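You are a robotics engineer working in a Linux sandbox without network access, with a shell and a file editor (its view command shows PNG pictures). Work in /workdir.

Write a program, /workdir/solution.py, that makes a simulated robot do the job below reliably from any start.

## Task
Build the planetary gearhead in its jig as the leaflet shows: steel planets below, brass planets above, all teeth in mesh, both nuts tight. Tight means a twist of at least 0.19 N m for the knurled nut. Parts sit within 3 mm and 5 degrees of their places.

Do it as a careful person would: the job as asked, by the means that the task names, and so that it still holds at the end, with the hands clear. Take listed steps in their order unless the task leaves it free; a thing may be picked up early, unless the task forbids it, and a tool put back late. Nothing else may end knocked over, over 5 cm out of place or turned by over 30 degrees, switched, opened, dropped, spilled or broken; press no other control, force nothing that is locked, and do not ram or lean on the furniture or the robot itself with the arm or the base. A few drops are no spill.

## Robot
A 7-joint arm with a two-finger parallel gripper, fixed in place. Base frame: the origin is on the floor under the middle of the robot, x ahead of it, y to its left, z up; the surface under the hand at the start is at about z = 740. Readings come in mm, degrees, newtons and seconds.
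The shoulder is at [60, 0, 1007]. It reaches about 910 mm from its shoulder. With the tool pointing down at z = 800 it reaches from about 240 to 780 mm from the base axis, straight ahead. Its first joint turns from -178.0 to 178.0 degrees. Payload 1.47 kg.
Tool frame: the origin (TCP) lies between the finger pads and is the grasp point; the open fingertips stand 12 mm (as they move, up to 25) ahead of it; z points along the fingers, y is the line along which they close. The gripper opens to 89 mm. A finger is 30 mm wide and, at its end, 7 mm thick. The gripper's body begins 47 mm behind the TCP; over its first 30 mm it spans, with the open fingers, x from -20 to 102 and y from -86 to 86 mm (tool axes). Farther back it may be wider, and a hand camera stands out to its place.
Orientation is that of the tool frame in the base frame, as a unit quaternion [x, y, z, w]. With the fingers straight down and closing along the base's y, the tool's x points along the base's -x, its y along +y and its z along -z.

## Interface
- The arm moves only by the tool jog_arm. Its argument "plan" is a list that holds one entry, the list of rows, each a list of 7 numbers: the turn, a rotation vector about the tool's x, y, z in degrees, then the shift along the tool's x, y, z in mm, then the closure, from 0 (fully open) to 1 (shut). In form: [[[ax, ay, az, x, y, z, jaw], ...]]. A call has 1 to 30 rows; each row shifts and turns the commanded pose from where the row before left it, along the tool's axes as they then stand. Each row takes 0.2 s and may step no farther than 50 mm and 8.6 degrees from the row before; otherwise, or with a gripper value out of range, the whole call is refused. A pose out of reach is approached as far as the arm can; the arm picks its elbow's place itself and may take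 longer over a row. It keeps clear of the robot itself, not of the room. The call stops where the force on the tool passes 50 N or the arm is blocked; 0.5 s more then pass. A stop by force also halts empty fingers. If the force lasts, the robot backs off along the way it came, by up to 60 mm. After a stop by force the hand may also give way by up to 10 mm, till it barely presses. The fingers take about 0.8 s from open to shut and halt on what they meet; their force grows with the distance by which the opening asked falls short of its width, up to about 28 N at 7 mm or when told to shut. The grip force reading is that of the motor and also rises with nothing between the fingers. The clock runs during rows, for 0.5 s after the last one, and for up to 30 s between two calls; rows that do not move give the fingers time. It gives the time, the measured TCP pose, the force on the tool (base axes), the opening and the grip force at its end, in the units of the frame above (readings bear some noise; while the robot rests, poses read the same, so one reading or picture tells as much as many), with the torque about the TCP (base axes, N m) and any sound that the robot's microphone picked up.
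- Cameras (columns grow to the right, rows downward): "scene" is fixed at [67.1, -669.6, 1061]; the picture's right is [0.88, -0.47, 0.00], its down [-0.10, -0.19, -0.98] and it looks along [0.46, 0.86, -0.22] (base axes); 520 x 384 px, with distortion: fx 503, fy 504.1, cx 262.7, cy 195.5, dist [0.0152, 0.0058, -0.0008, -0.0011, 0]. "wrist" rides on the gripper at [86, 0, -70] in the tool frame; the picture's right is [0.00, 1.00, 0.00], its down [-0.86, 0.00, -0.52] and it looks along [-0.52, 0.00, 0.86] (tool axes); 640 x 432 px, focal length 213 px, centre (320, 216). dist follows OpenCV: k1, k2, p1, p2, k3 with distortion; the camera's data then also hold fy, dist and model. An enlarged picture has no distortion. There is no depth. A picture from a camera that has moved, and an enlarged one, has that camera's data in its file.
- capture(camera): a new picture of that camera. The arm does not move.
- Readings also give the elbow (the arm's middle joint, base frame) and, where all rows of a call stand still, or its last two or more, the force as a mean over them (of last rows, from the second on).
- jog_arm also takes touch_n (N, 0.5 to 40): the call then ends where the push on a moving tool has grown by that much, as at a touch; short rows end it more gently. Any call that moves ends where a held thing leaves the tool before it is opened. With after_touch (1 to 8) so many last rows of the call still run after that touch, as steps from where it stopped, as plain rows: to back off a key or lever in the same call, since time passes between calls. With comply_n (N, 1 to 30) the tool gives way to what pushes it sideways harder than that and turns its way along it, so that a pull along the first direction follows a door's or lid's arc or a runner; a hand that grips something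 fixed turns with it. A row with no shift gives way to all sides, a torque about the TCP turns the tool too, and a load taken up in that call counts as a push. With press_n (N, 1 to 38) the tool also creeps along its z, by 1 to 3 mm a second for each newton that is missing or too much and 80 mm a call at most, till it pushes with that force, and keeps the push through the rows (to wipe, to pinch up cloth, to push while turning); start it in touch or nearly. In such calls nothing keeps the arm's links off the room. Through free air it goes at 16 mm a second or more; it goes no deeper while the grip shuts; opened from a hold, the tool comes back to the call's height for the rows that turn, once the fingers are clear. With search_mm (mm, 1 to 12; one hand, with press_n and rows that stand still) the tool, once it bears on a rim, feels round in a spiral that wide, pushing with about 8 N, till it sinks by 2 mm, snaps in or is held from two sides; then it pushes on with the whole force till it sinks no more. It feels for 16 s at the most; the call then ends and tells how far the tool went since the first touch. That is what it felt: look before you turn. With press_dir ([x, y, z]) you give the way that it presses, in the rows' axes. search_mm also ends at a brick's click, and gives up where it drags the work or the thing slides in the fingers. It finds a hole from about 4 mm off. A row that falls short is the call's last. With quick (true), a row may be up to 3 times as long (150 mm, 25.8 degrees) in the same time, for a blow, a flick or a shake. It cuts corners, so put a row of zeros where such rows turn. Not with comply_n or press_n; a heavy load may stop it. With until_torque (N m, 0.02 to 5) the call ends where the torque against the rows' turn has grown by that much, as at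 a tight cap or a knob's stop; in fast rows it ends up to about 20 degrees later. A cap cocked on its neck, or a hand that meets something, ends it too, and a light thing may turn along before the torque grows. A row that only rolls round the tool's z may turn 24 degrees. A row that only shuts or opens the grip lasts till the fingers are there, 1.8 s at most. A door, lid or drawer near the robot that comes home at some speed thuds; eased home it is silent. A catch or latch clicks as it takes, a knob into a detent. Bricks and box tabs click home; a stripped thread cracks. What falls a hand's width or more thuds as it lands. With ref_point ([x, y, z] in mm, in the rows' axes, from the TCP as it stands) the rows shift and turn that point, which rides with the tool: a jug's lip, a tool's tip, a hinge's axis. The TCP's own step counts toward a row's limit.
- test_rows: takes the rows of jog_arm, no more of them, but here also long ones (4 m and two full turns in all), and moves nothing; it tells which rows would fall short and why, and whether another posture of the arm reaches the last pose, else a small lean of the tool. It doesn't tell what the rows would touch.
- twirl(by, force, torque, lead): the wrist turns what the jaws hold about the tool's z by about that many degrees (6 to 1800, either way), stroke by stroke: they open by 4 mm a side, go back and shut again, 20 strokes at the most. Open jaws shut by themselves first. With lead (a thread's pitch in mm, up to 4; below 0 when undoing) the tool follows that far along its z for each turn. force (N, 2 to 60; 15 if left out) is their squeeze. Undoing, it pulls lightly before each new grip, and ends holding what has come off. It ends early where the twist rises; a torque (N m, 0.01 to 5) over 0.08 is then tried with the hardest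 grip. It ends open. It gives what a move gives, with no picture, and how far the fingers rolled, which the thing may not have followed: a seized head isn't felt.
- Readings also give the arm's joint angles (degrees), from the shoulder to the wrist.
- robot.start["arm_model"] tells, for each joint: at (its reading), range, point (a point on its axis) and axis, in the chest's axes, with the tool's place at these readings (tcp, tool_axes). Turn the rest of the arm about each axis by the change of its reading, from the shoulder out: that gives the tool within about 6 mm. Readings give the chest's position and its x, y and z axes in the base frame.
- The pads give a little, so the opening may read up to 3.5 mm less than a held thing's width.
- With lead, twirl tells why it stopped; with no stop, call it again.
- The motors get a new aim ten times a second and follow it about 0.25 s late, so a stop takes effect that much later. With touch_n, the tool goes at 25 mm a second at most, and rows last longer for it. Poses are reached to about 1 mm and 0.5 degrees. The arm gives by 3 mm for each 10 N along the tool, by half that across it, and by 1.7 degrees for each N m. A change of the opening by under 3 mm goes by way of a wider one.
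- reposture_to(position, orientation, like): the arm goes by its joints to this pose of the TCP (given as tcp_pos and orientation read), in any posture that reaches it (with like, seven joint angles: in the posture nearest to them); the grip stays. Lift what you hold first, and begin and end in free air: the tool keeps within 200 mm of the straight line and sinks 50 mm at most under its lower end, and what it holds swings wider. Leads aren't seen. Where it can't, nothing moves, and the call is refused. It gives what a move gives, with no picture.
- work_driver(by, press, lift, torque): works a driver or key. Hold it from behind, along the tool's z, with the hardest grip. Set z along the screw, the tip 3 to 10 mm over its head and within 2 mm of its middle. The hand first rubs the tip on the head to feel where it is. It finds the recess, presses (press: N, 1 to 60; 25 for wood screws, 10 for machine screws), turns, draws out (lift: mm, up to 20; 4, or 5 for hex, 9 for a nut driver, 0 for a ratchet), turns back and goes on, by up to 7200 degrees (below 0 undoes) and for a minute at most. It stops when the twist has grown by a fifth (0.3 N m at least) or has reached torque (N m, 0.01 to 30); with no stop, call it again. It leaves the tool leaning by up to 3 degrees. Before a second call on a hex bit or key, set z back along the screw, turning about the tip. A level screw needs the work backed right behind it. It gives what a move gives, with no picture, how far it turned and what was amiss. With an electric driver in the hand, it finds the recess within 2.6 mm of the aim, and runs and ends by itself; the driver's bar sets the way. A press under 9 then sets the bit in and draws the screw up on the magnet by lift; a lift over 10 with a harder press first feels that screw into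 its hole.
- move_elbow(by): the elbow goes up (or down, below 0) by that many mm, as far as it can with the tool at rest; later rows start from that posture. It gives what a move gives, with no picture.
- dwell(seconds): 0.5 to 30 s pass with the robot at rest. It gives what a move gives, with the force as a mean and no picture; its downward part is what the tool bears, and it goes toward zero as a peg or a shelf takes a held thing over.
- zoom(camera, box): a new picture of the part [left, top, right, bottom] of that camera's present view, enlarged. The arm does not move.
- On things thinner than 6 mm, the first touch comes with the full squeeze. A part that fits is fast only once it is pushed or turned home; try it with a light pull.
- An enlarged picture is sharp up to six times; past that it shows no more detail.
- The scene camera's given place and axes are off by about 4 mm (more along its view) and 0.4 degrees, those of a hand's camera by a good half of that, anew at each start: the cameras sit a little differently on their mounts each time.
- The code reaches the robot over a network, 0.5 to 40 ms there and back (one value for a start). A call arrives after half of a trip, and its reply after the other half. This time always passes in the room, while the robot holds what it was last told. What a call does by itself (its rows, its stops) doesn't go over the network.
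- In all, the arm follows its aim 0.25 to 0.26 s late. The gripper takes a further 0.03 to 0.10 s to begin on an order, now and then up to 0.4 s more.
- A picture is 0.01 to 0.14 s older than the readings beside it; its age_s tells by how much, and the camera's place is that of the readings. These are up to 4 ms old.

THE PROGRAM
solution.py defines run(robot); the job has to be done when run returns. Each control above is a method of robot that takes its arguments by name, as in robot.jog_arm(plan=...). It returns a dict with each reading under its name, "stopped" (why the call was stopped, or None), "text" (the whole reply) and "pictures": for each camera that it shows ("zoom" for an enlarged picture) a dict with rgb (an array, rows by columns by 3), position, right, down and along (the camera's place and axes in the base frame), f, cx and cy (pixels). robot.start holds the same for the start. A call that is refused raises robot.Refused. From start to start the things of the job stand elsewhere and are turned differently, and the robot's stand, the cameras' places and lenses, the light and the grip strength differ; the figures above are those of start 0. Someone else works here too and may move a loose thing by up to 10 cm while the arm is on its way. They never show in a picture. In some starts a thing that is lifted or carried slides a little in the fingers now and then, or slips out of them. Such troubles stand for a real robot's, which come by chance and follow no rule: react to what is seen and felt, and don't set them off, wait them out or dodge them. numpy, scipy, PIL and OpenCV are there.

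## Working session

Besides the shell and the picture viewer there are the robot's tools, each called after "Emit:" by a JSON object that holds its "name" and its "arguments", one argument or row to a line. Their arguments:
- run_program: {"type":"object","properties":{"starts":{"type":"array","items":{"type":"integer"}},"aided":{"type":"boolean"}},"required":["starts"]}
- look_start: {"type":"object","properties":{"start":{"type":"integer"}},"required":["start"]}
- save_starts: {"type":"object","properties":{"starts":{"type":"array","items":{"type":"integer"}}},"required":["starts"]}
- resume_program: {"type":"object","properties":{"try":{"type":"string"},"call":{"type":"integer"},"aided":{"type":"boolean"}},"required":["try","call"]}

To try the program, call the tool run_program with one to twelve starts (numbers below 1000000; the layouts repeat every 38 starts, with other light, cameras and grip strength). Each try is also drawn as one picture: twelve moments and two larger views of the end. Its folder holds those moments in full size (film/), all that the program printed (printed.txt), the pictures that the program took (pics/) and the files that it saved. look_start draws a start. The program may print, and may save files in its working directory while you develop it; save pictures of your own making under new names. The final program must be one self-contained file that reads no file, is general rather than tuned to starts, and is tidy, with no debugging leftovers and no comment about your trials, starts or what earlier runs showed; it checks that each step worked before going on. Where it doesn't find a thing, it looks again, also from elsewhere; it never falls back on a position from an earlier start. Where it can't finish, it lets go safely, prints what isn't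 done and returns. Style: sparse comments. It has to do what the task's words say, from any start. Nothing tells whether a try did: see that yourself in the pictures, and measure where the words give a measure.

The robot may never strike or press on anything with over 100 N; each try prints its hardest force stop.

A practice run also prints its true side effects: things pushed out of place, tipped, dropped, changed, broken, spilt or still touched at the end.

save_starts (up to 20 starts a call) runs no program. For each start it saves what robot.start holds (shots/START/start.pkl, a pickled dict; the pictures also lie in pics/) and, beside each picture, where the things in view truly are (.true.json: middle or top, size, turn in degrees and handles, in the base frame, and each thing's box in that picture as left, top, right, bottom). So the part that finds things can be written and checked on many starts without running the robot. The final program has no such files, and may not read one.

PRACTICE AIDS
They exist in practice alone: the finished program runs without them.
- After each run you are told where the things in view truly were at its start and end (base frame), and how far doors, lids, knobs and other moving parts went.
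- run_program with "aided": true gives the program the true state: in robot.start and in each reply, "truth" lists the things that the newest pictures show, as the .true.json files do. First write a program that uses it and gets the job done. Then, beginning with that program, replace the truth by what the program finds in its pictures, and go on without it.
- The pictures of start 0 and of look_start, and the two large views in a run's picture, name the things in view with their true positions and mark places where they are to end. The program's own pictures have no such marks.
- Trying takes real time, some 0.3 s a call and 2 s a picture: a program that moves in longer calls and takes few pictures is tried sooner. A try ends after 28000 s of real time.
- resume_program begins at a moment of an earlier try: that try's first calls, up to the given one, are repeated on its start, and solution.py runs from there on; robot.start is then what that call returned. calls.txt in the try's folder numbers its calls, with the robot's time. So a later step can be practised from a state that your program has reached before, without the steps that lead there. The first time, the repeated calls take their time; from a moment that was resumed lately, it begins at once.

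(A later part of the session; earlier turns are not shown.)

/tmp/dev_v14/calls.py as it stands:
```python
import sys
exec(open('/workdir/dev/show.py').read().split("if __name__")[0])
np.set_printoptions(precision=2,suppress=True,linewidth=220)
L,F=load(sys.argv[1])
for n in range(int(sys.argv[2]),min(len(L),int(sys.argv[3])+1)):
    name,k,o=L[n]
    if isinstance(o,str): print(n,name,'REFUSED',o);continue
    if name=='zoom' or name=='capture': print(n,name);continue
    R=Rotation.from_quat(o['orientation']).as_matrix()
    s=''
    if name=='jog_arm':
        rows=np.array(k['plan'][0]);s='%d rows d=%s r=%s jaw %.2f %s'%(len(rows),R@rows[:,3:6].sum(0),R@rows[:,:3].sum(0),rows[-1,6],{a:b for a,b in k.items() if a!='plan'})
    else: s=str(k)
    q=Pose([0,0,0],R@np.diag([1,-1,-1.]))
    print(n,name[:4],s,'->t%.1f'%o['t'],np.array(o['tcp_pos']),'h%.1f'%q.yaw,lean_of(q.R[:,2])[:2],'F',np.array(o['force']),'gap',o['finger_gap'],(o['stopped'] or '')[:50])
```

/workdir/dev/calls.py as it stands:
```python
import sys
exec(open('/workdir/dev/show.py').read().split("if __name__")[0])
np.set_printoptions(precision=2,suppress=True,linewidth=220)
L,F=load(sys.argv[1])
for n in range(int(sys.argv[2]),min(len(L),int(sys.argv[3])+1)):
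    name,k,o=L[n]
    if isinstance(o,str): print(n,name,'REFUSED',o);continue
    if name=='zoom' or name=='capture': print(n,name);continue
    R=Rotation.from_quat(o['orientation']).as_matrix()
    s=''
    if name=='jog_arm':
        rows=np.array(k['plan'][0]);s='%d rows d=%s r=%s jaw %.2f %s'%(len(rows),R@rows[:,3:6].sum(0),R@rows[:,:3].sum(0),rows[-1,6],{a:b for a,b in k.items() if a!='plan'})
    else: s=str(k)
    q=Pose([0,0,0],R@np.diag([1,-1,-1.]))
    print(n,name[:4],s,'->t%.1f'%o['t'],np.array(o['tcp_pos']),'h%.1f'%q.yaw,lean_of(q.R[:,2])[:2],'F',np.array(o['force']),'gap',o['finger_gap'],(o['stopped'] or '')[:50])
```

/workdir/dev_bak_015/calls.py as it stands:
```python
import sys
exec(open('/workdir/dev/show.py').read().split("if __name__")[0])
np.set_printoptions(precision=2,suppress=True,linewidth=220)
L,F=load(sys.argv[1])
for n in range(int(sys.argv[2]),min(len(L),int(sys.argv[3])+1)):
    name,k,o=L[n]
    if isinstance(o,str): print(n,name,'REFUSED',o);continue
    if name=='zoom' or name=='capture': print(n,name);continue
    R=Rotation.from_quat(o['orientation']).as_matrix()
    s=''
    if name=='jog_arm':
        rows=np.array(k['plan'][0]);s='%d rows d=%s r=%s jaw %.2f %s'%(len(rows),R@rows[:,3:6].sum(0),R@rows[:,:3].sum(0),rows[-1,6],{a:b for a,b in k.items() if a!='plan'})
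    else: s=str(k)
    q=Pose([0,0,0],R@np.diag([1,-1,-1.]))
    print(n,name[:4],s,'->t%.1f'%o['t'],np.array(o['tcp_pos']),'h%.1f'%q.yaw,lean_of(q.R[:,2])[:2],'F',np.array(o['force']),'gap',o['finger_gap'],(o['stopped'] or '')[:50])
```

```bash
cd /workdir; for s in 3 6 16 19; do echo == $s; grep -E "TROUBLE|TRUTH|scan|make room|set down|DROPS" runs/017_start$s/printed.txt | sed 's/np.float64//g; s/\([0-9]\.[0-9]\)[0-9]*/\1/g' | cut -c1-210; done
```

```text
== 3
[39] DROPS {'nut': 60, 'steel': 'jig'}
[103] TRUTH dropped steel [([390.0, -100.0, 746.0], 0), ([534.0, -178.0, 746.0], 0), ([463.0, 122.0, 746.0], 180)]
[104] TROUBLE Trouble('the steel planet slipped out of the fingers') 
[330] TROUBLE Trouble('the toothed ring would not go in') 
[333] set down [-0.2 -0.6  0.0] [491.1 -90.6 767.2] 30.5 [-1.4  2.4  0.  ] [-15.9, 16.5, 4.5, 133.1, -5.5, 32.7, -37.6]
[336] TRUTH set down ring [([540.0, 100.0, 805.0], 0), ([490.0, -91.0, 751.0], 0)]
[401] make room sun 0.0 27.3 [ 1.8 -3.5  0.  ] [-0.1  0.   26.8] ((3.9), (0.0), (42.5)) 12
[411] set down [0.2 0.8 0.2] [624.4 251.8 782.3] 19.8 [ 1.3  -3.6  0.  ] [-8.2, 47.6, 41.1, 92.7, -39.3, 50.4, 27.5]
[414] TRUTH set down sun [([626.0, 255.0, 757.0], 0)]
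[475] TRUTH dropped nut [([611.0, -118.0, 751.0], 56), ([743.0, -34.0, 750.0], 0)]
[476] TROUBLE Trouble('the knurled nut slipped out of the fingers') 
[491] scan nut [ 610.5 -119.3  752.0] 31.1 [ 611.4 -119.2  751.6] tilt 57.0 fit 1.0
[491] make room nut 0.0 144.9 [-0.0 -0.0  0.  ] [-9.7 -0.   15.3] ((57.0), (0.0), (26.5)) 24.6
[501] set down [ 0.2 -0.0 -0.5] [ 605.7 -123.9  766.6] 78.0 [ 55.7 -11.8   0.  ] [-61.5, 58.3, 39.7, 91.8, 22.7, 61.8, -124.2]
[504] TRUTH set down nut [([608.0, -114.0, 750.0], 0), ([743.0, -34.0, 750.0], 0)]
== 6
[41] DROPS {'sun': 50, 'brass': 'jig'}
[137] make room steel 0.2 1.5 [  0.6 -23.9   0.  ] [-0.6  0.   26.4] ((24.0), (0.0), (30.1)) 19
[147] TROUBLE Trouble('the steel planet slipped out of the fingers') 
[156] make room steel 0.2 -14.0 [ -4.8 -19.4    0.  ] [-0.2 -0.   25.5] ((20.0), (0.0), (29.8)) 19
[167] set down [-0.5  0.3 -0.8] [ 609.4 -108.3  770.3] -102.0 [-19.7   4.2    0.  ] [21.5, 38.8, -29.6, 104.8, -3.1, 43.8, 101.2]
[170] TRUTH set down steel [([630.0, 87.0, 809.0], 0), ([634.0, 116.0, 809.0], 0), ([607.0, -116.0, 746.0], 0)]
[258] TRUTH dropped brass [([603.0, 76.0, 754.0], 0), ([759.0, -218.0, 746.0], 0), ([442.0, 64.0, 746.0], 0)]
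[259] TROUBLE Trouble('the brass planet slipped out of the fingers') 
[272] scan brass [424.1 -58.3 752.2 ] 27.6 [424.1 -58.3 758.2 ] tilt 0.0 fit 0.0
[282] scan brass [640.0  99.5 835.2] 52 [651.5  62.9 796.6] tilt 79.6 fit 0.5
[282] make room brass 14.0 -1.0 [30.4 18.5 -0.  ] [-12.  -0.  22.] ((62.0), (19.0), (29.3)) 18.6
[284] TROUBLE Trouble('the brass planet is no longer where it was') 
[301] scan brass [640.0  99.5 835.2] 52 [652.5 135.   805.2 ] tilt 80.7 fit 0.6
[301] make room brass 24.2 4.6 [-30.1   4.5   0.  ] [-12.   0.  17.] ((62.0), (31.0), (28.2)) 18.6
[303] TROUBLE Trouble('the brass planet is no longer where it was') 
[322] scan brass [640.0  99.5 835.2] 52 [652.8 137.2 805.9] tilt 81.4 fit 0.6
[322] make room brass 20.6 1.7 [-15.2  11.1   0.  ] [-12.   0.  20.] ((62.0), (25.0), (29.0)) 18.6
[324] TROUBLE Trouble('the brass planet is no longer where it was') 
[343] scan brass [422.1 -56.6 752.2 ] 27.6 [422.1 -56.6 758.2 ] tilt 0.0 fit 0.0
[351] scan brass [640.0  99.5 835.2] 52 [653.1  60.2 806.7] tilt 79.0 fit 0.6
[351] make room brass 18.3 -9.1 [ 27.2 -17.6   0.  ] [-12.   0.  22.] ((-36.0), (27.0), (20.0)) 18.6
[353] TROUBLE Trouble('the brass planet is no longer where it was') 
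[370] scan brass [640.0  99.5 835.1] 52 [652.0 134.4 806.8] tilt 81.4 fit 0.6
[370] make room brass 20.6 2.3 [-30.3  10.3   0.  ] [ 9.  0. 22.] ((62.0), (25.0), (11.4)) 18.6
[372] TROUBLE Trouble('the brass planet is no longer where it was') 
[391] scan brass [426.   -56.8 752.2 ] 27.6 [426.   -56.8 758.2 ] tilt 0.0 fit 0.0
[401] scan brass [640.0  99.5 835.1] 52 [653.2 135.4 810.0] tilt 85.9 fit 0.6
[401] make room brass 10.2 4.9 [-29.1 -11.8   0.  ] [-12.  -0.  22.] ((-36.0), (39.0), (21.0)) 18.6
[403] TROUBLE Trouble('the brass planet is no longer where it was') 
== 16
[39] DROPS {'output': 45, 'steel': 60, 'nut': 'jig'}
[80] TRUTH dropped output [([511.0, 366.0, 756.0], 71)]
[81] TROUBLE Trouble('the output carrier slipped out of the fingers') 
[94] scan output [508.3 367.9 752.3] 43.6 [515.9 362.8 753.6] tilt 70.2 fit 0.6
[94] make room output 0.0 130.4 [-28.3 -24.1   0.  ] [-15.0  -0.    30.1] ((33.0), (0.0), (59.5)) 43.0
[104] set down [ 0.9  -0.1  0.4 ] [512.4 362.5  800.8] 129.0 [25.6 20.7  0.  ] [8.6, 40.6, 24.1, 95.5, 20.4, 55.0, -113.6]
[107] TRUTH set down output [([510.0, 364.0, 772.0], 0)]
[146] TRUTH dropped steel [([604.0, -226.0, 750.0], 90), ([597.0, -312.0, 746.0], 0), ([525.0, -297.0, 746.0], 0)]
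[147] TROUBLE Trouble('the steel planet slipped out of the fingers') 
[160] scan steel [ 605.4  -222.6  752.3] 27.6 [ 603.6 -226.8  749.9] tilt 88.5 fit 1.0
[160] make room steel 0.2 -103.0 [30.6 -7.1  0.  ] [ 6.  0. 20.] ((57.0), (0.0), (11.5)) 18.6
[170] set down [ 0.0  0.1 -0.2] [ 582.0 -253.9  766.4] 66.0 [ 52.2 -23.2   0.  ] [-53.6, 54.8, 13.3, 82.1, 43.6, 74.3, -133.8]
[173] TRUTH set down steel [([590.0, -235.0, 746.0], 0), ([597.0, -312.0, 746.0], 0), ([525.0, -297.0, 746.0], 0)]
[287] make room middle 0.0 67.4 [ 3.6 -1.5  0.  ] [-0.3 -0.   28.5 ] ((4.0), (0.0), (38.2)) 42.6
[297] set down [-0.7 -0.4  0.3] [523.1 234.6 778.6] 74.8 [ 3.2 -0.8  0.  ] [-0.2, 27.0, 27.0, 119.2, -15.9, 35.2, -37.8]
[300] TRUTH set down middle [([523.0, 237.0, 756.0], 0)]
[486] TRUTH dropped nut [([488.0, 153.0, 753.0], 90), ([670.0, -348.0, 750.0], 0)]
[487] TROUBLE Trouble('the knurled nut slipped out of the fingers') 
[500] scan nut [488.4 153.1 752.3] 31.1 [488.1 151.9  752.9] tilt 89.8 fit 1.0
[500] make room nut 0.7 169.2 [-1.6 -8.6  0.  ] [-10.4   0.    17.6 ] ((62.0), (19.0), (29.1)) 24.6
[508] TROUBLE Trouble('the knurled nut slipped out of the fingers') 
[510] TROUBLE Trouble('the arm fell short of its aim (stopped in row 3: the held thing left the tool; the commanded pose is now the measured one)') 
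[523] scan nut [489.7  153.6 752.3] 31.1 [490.9 150.9 753.0] tilt 88.9 fit 1.0
[523] make room nut 0.8 174.4 [-0.1 -1.9  0.  ] [-10.4   0.    17.1] ((62.0), (25.0), (29.2)) 24.6
[534] set down [-0.9 -0.0 -0.6] [485.5 174.1  770.2] -69.0 [-57.8 -22.2   0.  ] [57.6, 40.0, -13.1, 110.8, -48.4, 72.2, 147.9]
[537] TRUTH set down nut [([486.0, 170.0, 750.0], 0), ([670.0, -348.0, 750.0], 0)]
[554] TROUBLE Trouble('the knurled nut slipped out of the fingers') 
== 19
[39] DROPS {'middle': 60, 'ring': 'jig', 'brass': 60}
[178] TRUTH dropped ring [([630.0, -144.0, 803.0], 44), ([442.0, -279.0, 751.0], 0)]
[179] TROUBLE Trouble('the toothed ring slipped out of the fingers') 
[192] scan ring [ 578.5 -153.7  752.8] 42.2 [ 596.5 -118.0  790.9] tilt 80.8 fit 0.3
[200] scan ring [639.5 -99.1 814.8] 52 [ 629.5 -143.8  803.2] tilt 44.0 fit 1.1
[200] make room ring 0.0 69.0 [ 32.7 -12.5   0.  ] [3.   0.   8.8] ((-9.0), (0.0), (19.9)) 59.8
[213] set down [-0.7 -0.5  0.7] [ 612.8 -280.    762.7] -117.0 [ 7.8 -4.    0.  ] [-10.8, 47.0, -24.6, 87.0, 33.5, 54.1, 67.7]
[216] TRUTH set down ring [([612.0, -283.0, 751.0], 0), ([442.0, -279.0, 751.0], 0)]
[257] TRUTH dropped middle [([500.0, -23.0, 758.0], 48)]
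[258] TROUBLE Trouble('the middle carrier slipped out of the fingers') 
[271] scan middle [502.4 -23.9 751.8] 36.6 [496.6 -19.3 753.9] tilt 47.8 fit 0.9
[271] make room middle 0.0 -39.4 [-5.8 -7.0  0.  ] [-8.2 -0.   14.9] ((57.0), (0.0), (24.9)) 43.0
[283] set down [-0.4  0.3  0.2] [460.0   8.4 765.2] -90.0 [-57.0  -0.     0.  ] [48.8, 32.4, -24.1, 125.9, -43.1, 61.9, 148.9]
[286] TRUTH set down middle [([460.0, -1.0, 756.0], 0)]
[324] make room brass 4.6 41.7 [ 21.3  -23.8   0.  ] [-1.8 -0.   27.9] ((32.0), (0.0), (30.3)) 19
[335] set down [-0.5  -0.0 -0.2] [448.4 -96.2  771.2] 78.0 [31.1 -6.6  0.  ] [-9.5, 17.1, -17.9, 134.2, 48.7, 51.1, -144.0]
[338] TRUTH set down brass [([525.0, -71.0, 746.0], 0), ([522.0, -175.0, 746.0], 0), ([451.0, -84.0, 746.0], 0)]
[354] TRUTH dropped brass [([519.0, -38.0, 750.0], 90), ([522.0, -175.0, 746.0], 0), ([451.0, -84.0, 746.0], 0)]
[355] TROUBLE Trouble('the brass planet slipped out of the fingers') 
[368] scan brass [520.0 -32.7 751.8] 27.6 [518.5 -36.9  749.2] tilt 88.3 fit 0.9
[368] make room brass 0.2 -97.2 [19.1 -2.4  0.  ] [-3.  0. 22.] ((62.0), (7.0), (19.7)) 18.6
[379] set down [0.1  0.7 0.4 ] [480.0  18.7 764.8] -90.0 [-62.  -0.   0.] [40.4, 36.8, -13.9, 117.8, -47.2, 70.8, 151.9]
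[382] TRUTH set down brass [([481.0, 2.0, 746.0], 0), ([522.0, -175.0, 746.0], 0), ([451.0, -84.0, 746.0], 0)]
[475] make room sun 0.1 12.0 [  3.3 -15.6   0.  ] [-0.5 -0.   26.7] ((15.9), (0.0), (41.6)) 12
[485] set down [-0.4 -0.1  0.3] [629.0 246.2 781.5] 114.0 [14.5  6.4  0.  ] [-4.8, 47.2, 30.4, 87.7, -7.6, 51.5, -92.0]
[488] TRUTH set down sun [([626.0, 250.0, 757.0], 0)]
[513] make room cover 0.0 -23.8 [-1.6 -3.6  0.  ] [ 0.2 -0.   17.3] ((3.9), (0.0), (23.3)) 60
[523] set down [ 0.1 -0.2  0.1] [478.8 -21.7 763.3] -26.3 [-1.7 -3.4  0.  ] [3.5, 12.3, -6.0, 142.8, -1.0, 21.4, 25.0]
[526] TRUTH set down cover [([480.0, -23.0, 746.0], 0)]
[532] TROUBLE Trouble('the input cover is no longer where it was') 
[560] make room nut 0.0 -4.3 [-0.6 -7.9  0.  ] [ 0.1  0.   23.9 ] ((8.0), (0.0), (33.6)) 25
[572] set down [ 0.0  1.2 -0.1] [ 623.6 -251.0  773.6] -20.9 [-2.8  -7.3  0.  ] [-25.9, 37.4, 2.1, 100.3, -1.6, 34.4, -2.4]
[575] TRUTH set down nut [([445.0, -178.0, 750.0], 0), ([627.0, -252.0, 750.0], 0)]
```

View /workdir/runs/017_start6/film.png

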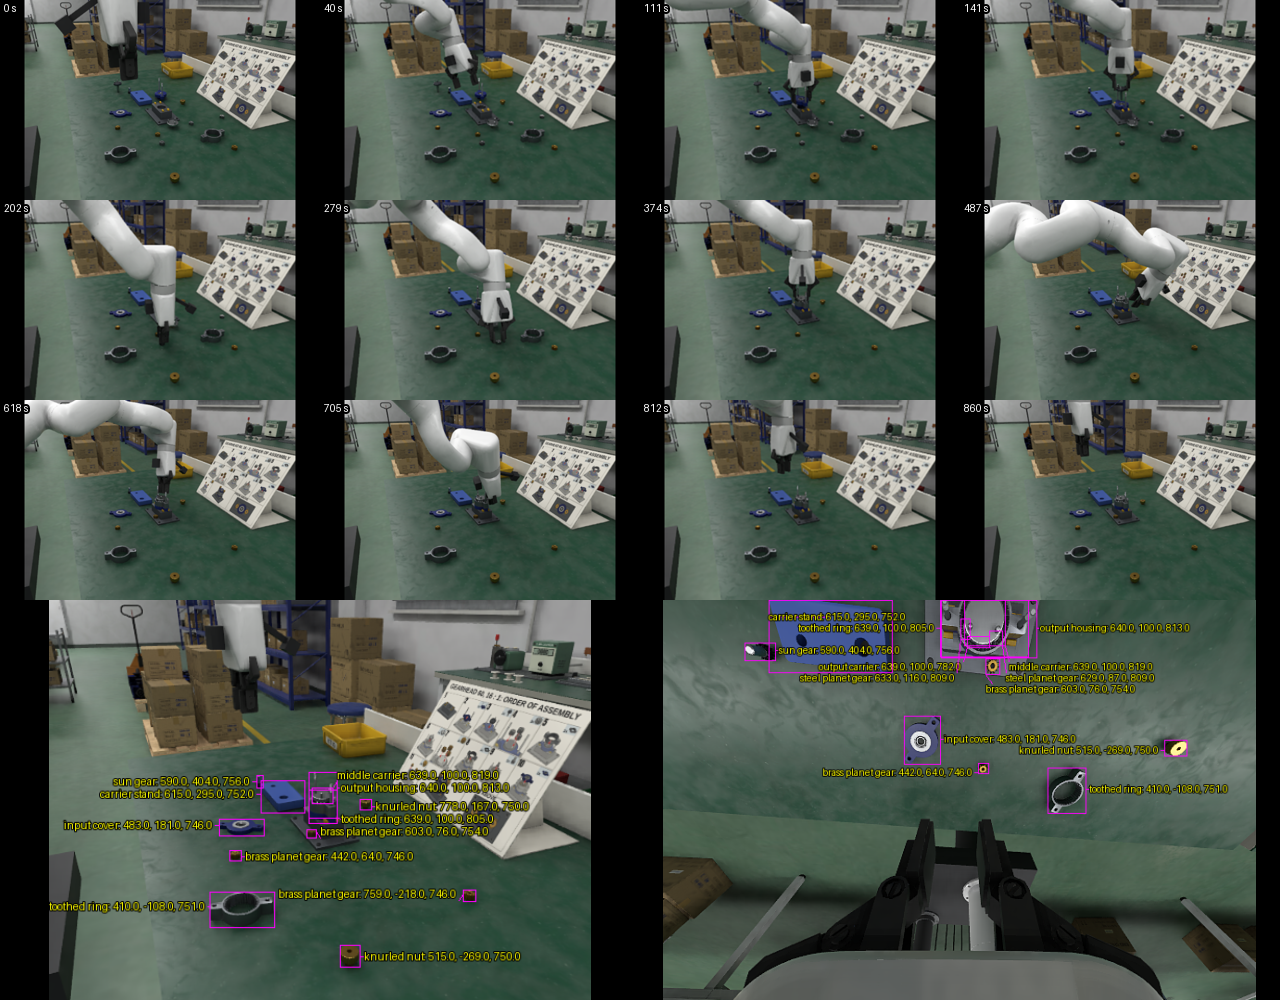

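```bash
cd /workdir; awk -F'[][]' '$2>=305 && $2<=360' runs/017_start3/printed.txt | cut -c1-200; echo; awk -F'[][]' '$2>=498 && $2<=560' runs/017_start16/printed.txt | cut -c1-200; python3 dev/calls.py 017_start16 505 511;  python3 dev/calls.py 017_start16 548 556; python3 dev/calls.py 017_start6 140 148
```

```text
[308] gripped [-0.91  0.02  0.14] 60.0 [0.5  0.69 0.36]
[309] hold ring [-0.55  0.47 -0.  ] 0.98
[312] hand ring [-0.05 -0.08 -0.  ] [-0.11  0.04 -0.1 ] crisp 1.16 gap 60.0
[314] above [ 0.05  0.53 -0.16] [ 0.07  0.28 -0.  ]
[315] insert ring 19.24 [-0.11  0.49 19.24] [ 0.   0.5 -2.1] : the force on the tool changed b
[316] press {'comply_n': 1} 17.84 [ 0.45 -0.06 17.84] [-0.56  0.11  3.09] 
[317] press {'search_mm': 2} 16.74 [-0.42 -0.   16.74] [-0.5  -0.04  3.72] 
[320] hand ring [ 0.24  0.08 -0.07] [-0.09  2.69 -0.07] crisp 1.16 gap 60.0
[321] above [-0.32 -0.42  0.13] [-2.05  1.94  0.  ]
[322] insert ring 19.14 [-0.44 -0.78 19.14] [ 0.  -0.5 -2. ] : the force on the tool changed b
[323] press {'comply_n': 1} 16.24 [-0.67 -0.5  16.24] [-0.67  0.45  2.94] 
[324] press {'comply_n': 1} 16.13 [-0.69 -0.45 16.13] [-0.43  1.23  3.53] 
[329] press {'search_mm': 2} 17.13 [-1.76 -0.52 17.13] [-0.73 -0.04  3.26]  it sank and bears again, or is h
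[330] TROUBLE Trouble('the toothed ring would not go in') 
[333] set down [-0.27 -0.62  0.01] [491.11 -90.67 767.24] 30.58 [-1.43  2.41  0.  ] [-15.9, 16.5, 4.5, 133.1, -5.5, 32.7, -37.6]
[336] TRUTH set down ring [([540.0, 100.0, 805.0], 0), ([490.0, -91.0, 751.0], 0)]
[340] stage [-0.36  0.85 29.8 ] yaw -92.85 tilt 1.23 fit 0.55
[344] stock 5 ['sun'] rin 1.15
[344] plan ring 0.16 0.08 0 0 0
[346] before ring [490.81 -92.35 740.06] [-0.01 -0.27 -0.  ] 0.02 fit 1.46
[349] gripped [0.03 0.66 0.56] 59.9 [-0.2   0.07  0.19]
[350] hold ring [-0.05  0.31 -0.  ] 1.35
[353] hand ring [0.03 0.   0.  ] [-0.    0.08  0.01] crisp 0.94 gap 59.9
[355] above [-0.33 -0.22 -0.26] [-0.26 -0.03  0.  ]
[356] insert ring 17.74 [-0.04 -0.4  17.74] [-0.6 -0.2 -0.9] : the force on the tool changed b
[357] press {'comply_n': 1} 16.74 [-0.55 -0.15 16.74] [-1.07  0.08  3.51] 
[358] press {'search_mm': 2} 16.44 [-0.85 -0.39 16.44] [-0.2   0.76  3.86] 

[500] scan nut [488.43 153.11 752.32] 31.1 [488.16 151.9  752.91] tilt 89.8 fit 1.06
[500] make room nut 0.78 169.25 [-1.64 -8.65  0.  ] [-10.44   0.    17.6 ] (np.float64(62.0), np.float64(19.0), np.float64(29.148943619233478)) 24.6
[502] before nut [498.05 148.96 752.88] [ 0.07 -1.08  0.  ] -2.44 fit 0.94
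[505] gripped [ 0.18 -0.12 -0.13] 24.7 [ 0.11 -0.08  0.24]
[506] hold nut [-0.32 -0.07  0.01] 0.74
[508] TROUBLE Trouble('the knurled nut slipped out of the fingers') 
[510] TROUBLE Trouble('the arm fell short of its aim (stopped in row 3: the held thing left the tool; the commanded pose is now the measured one)') 
[515] stock 2 ['nut'] sta 0.96
[523] scan nut [489.7  153.61 752.32] 31.1 [490.92 150.99 753.02] tilt 88.94 fit 1.07
[523] make room nut 0.82 174.49 [-0.19 -1.93  0.  ] [-10.49   0.    17.14] (np.float64(62.0), np.float64(25.000000000000014), np.float64(29.244137758241003)) 24.6
[525] before nut [501.39 149.56 752.84] [ 0.52 -0.47  0.  ] -0.23 fit 0.97
[528] gripped [-0.15 -1.04 -0.01] 24.8 [-0.09 -0.11  0.23]
[529] hold nut [-0.73 -1.3   0.  ] 0.66
[534] set down [-0.94 -0.08 -0.69] [485.59 174.1  770.27] -69.0 [-57.88 -22.22   0.  ] [57.6, 40.0, -13.1, 110.8, -48.4, 72.2, 147.9]
[537] TRUTH set down nut [([486.0, 170.0, 750.0], 0), ([670.0, -348.0, 750.0], 0)]
[541] stock 3 [] sta 1.07 nut 0.97
[545] stock 3 [] nut 0.97
[545] plan nut 0.01 0.0 30 0 255
[547] before nut [486.24 169.01 740.32] [-0.65 -0.07  0.  ] -3.22 fit 0.99
[550] gripped [-0.19  0.3   0.08] 24.8 [ 0.18 -0.64  0.24]
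[551] hold nut [ 0.14 -0.57  0.  ] 1.01
[554] TROUBLE Trouble('the knurled nut slipped out of the fingers') 
[559] stock 3 [] nut 0.99
505 jog_ 2 rows d=[0. 0. 0.] r=[0. 0. 0.] jaw 1.00 {} ->t816.7 [475.3 155.  768.6] h169.3 [-1.5  -8.61] F [0.1 0.4 0.5] gap 24.7 
506 zoom
507 jog_ 2 rows d=[ 0.   -0.02 15.  ] r=[0. 0. 0.] jaw 1.00 {'comply_n': 30} ->t817.8 [475.5 155.  784.8] h169.3 [-1.5  -8.61] F [-1.   0.4  4.8] gap 17.0 
508 jog_ 4 rows d=[0. 0. 0.] r=[0. 0. 0.] jaw 1.00 {} ->t819.1 [476.  155.7 788.3] h169.2 [-1.52 -8.72] F [-1.1  0.6  5.8] gap 0.1 
509 capture
510 jog_ 8 rows d=[-11.43 -61.85 162.83] r=[  4.36   8.03 -29.63] jaw 1.00 {} ->t820.2 [477.7 150.5 810.4] h167.2 [-1.26 -9.2 ] F [ 1.7 -0.9  3.6] gap 0.1 stopped in row 3: the held thing left the tool; th
511 capture
548 jog_ 1 rows d=[-1.21  0.61 -0.87] r=[ 0.01 -0.07  0.05] jaw 0.63 {'comply_n': 30.0} ->t889.5 [485.6 169.8 795.5] h24.8 [-0.05  0.22] F [ 0.7 -1.7  0.2] gap 32.5 
549 jog_ 5 rows d=[  0.08   0.03 -21.11] r=[ 0.02 -0.07  0.09] jaw 0.63 {'comply_n': 30.0, 'touch_n': 5} ->t891.0 [486.2 170.3 774.1] h25.4 [0.06 0.25] F [-0.3 -0.6 -0.4] gap 32.5 
550 jog_ 2 rows d=[0. 0. 0.] r=[0. 0. 0.] jaw 1.00 {} ->t892.4 [485.8 170.1 774.3] h25.4 [0.06 0.25] F [ 0.  -0.1  1. ] gap 24.8 
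551 zoom
552 jog_ 2 rows d=[ 0.03 -0.01 15.  ] r=[0. 0. 0.] jaw 1.00 {'comply_n': 30} ->t893.4 [485.1 170.1 789.3] h25.4 [0.06 0.25] F [ 0.3 -0.2 -0.6] gap 24.8 
553 jog_ 12 rows d=[101.47 -83.12 112.56] r=[  0.2    0.23 -10.26] jaw 1.00 {} ->t895.9 [546.6 121.5 897.9] h19.1 [ 0.25 -0.07] F [ 0.5 -0.4 -0.2] gap 0.3 stopped in row 9: the held thing left the tool; th
554 jog_ 4 rows d=[0. 0. 0.] r=[0. 0. 0.] jaw 1.00 {} ->t897.2 [545.5 123.8 896.6] h19.3 [0.21 0.15] F [-0.4 -0.2 -0.4] gap 0.3 
555 capture
556 jog_ 6 rows d=[-38.24  49.49  53.88] r=[-0.23  0.01  0.  ] jaw 1.00 {} ->t899.0 [506.6 173.8 950.2] h19.3 [0.21 0.15] F [-0.7 -0.2  0.8] gap 0.3 
140 jog_ 1 rows d=[ 0.61 -0.57  0.89] r=[-0.   -0.06 -0.11] jaw 0.70 {'comply_n': 30.0} ->t238.1 [842.6 -23.5 787. ] h1.6 [  0.69 -23.78] F [-0.5  0.1 -0.6] gap 26.9 
141 jog_ 4 rows d=[  6.95   0.21 -16.17] r=[ 0.   -0.06 -0.05] jaw 0.70 {'comply_n': 30.0, 'touch_n': 5} ->t239.4 [849.5 -24.  771.2] h1.6 [  0.69 -23.78] F [0.2 0.3 0.9] gap 26.9 
142 jog_ 2 rows d=[0. 0. 0.] r=[0. 0. 0.] jaw 1.00 {} ->t240.5 [849.2 -23.3 770.6] h1.2 [  0.47 -23.78] F [ 0.3  0.  -0.5] gap 18.9 
143 zoom
144 jog_ 2 rows d=[ 0.03  0.   15.  ] r=[0. 0. 0.] jaw 1.00 {'comply_n': 30} ->t241.7 [849.3 -23.3 785.5] h1.2 [  0.47 -23.78] F [-0.1 -0.3 -0.7] gap 18.9 
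145 jog_ 2 rows d=[ 0.02  0.   15.  ] r=[0. 0. 0.] jaw 1.00 {'comply_n': 30} ->t242.6 [848.9 -23.1 800.3] h1.2 [  0.47 -23.78] F [-0.3 -0.1 -0.1] gap 18.9 
146 jog_ 22 rows d=[-242.82  -34.45   -0.75] r=[-0.12  1.98 76.75] jaw 1.00 {} ->t244.8 [781.7 -53.4 824.1] h23.1 [  6.56 -18.88] F [ 0.2 -0.9  0.3] gap 0.0 stopped in row 8: the held thing left the tool; th
147 jog_ 4 rows d=[0. 0. 0.] r=[0. 0. 0.] jaw 1.00 {} ->t246.1 [782.  -52.  823.7] h23.1 [  6.76 -18.72] F [ 0.6  0.  -0.2] gap 0.0 
148 capture
```

```bash
cd /workdir; python3 dev/show.py 017_start6 4 0.9 260-263 273-282 283-284
```

```text
7
```

View /tmp/a.png

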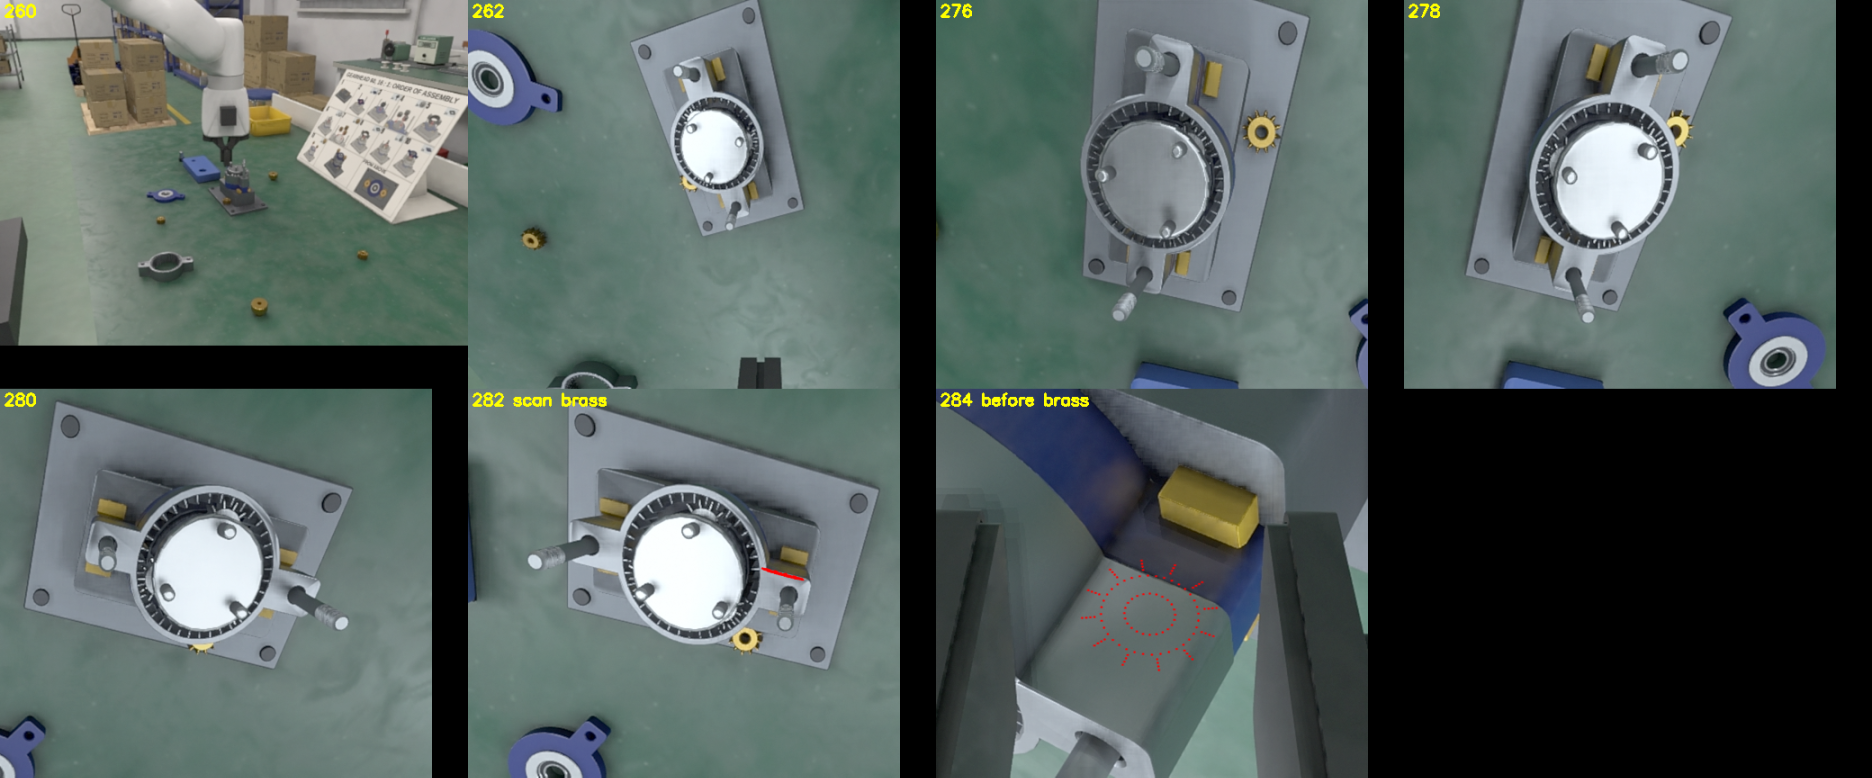

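```bash
cd /workdir; ls; wc -l dev/*.py
```

```text
__pycache__
dev
dev_bak_015
pics
runs
shots
solution.py
start0
   404 dev/a_vision.py
   227 dev/b_arm.py
   314 dev/b_find.py
   204 dev/b_parts.py
    48 dev/base0.py
   755 dev/c_task.py
    15 dev/calls.py
    18 dev/drops.py
    52 dev/geo.py
    29 dev/lib.py
     9 dev/mont.py
    37 dev/show.py
   122 dev/t1.py
   208 dev/t2.py
   231 dev/t3.py
    16 dev/t4.py
   143 dev/t5.py
    43 dev/t6.py
    28 dev/test_any.py
    20 dev/undef.py
    59 dev/z_log.py
  2982 total
```

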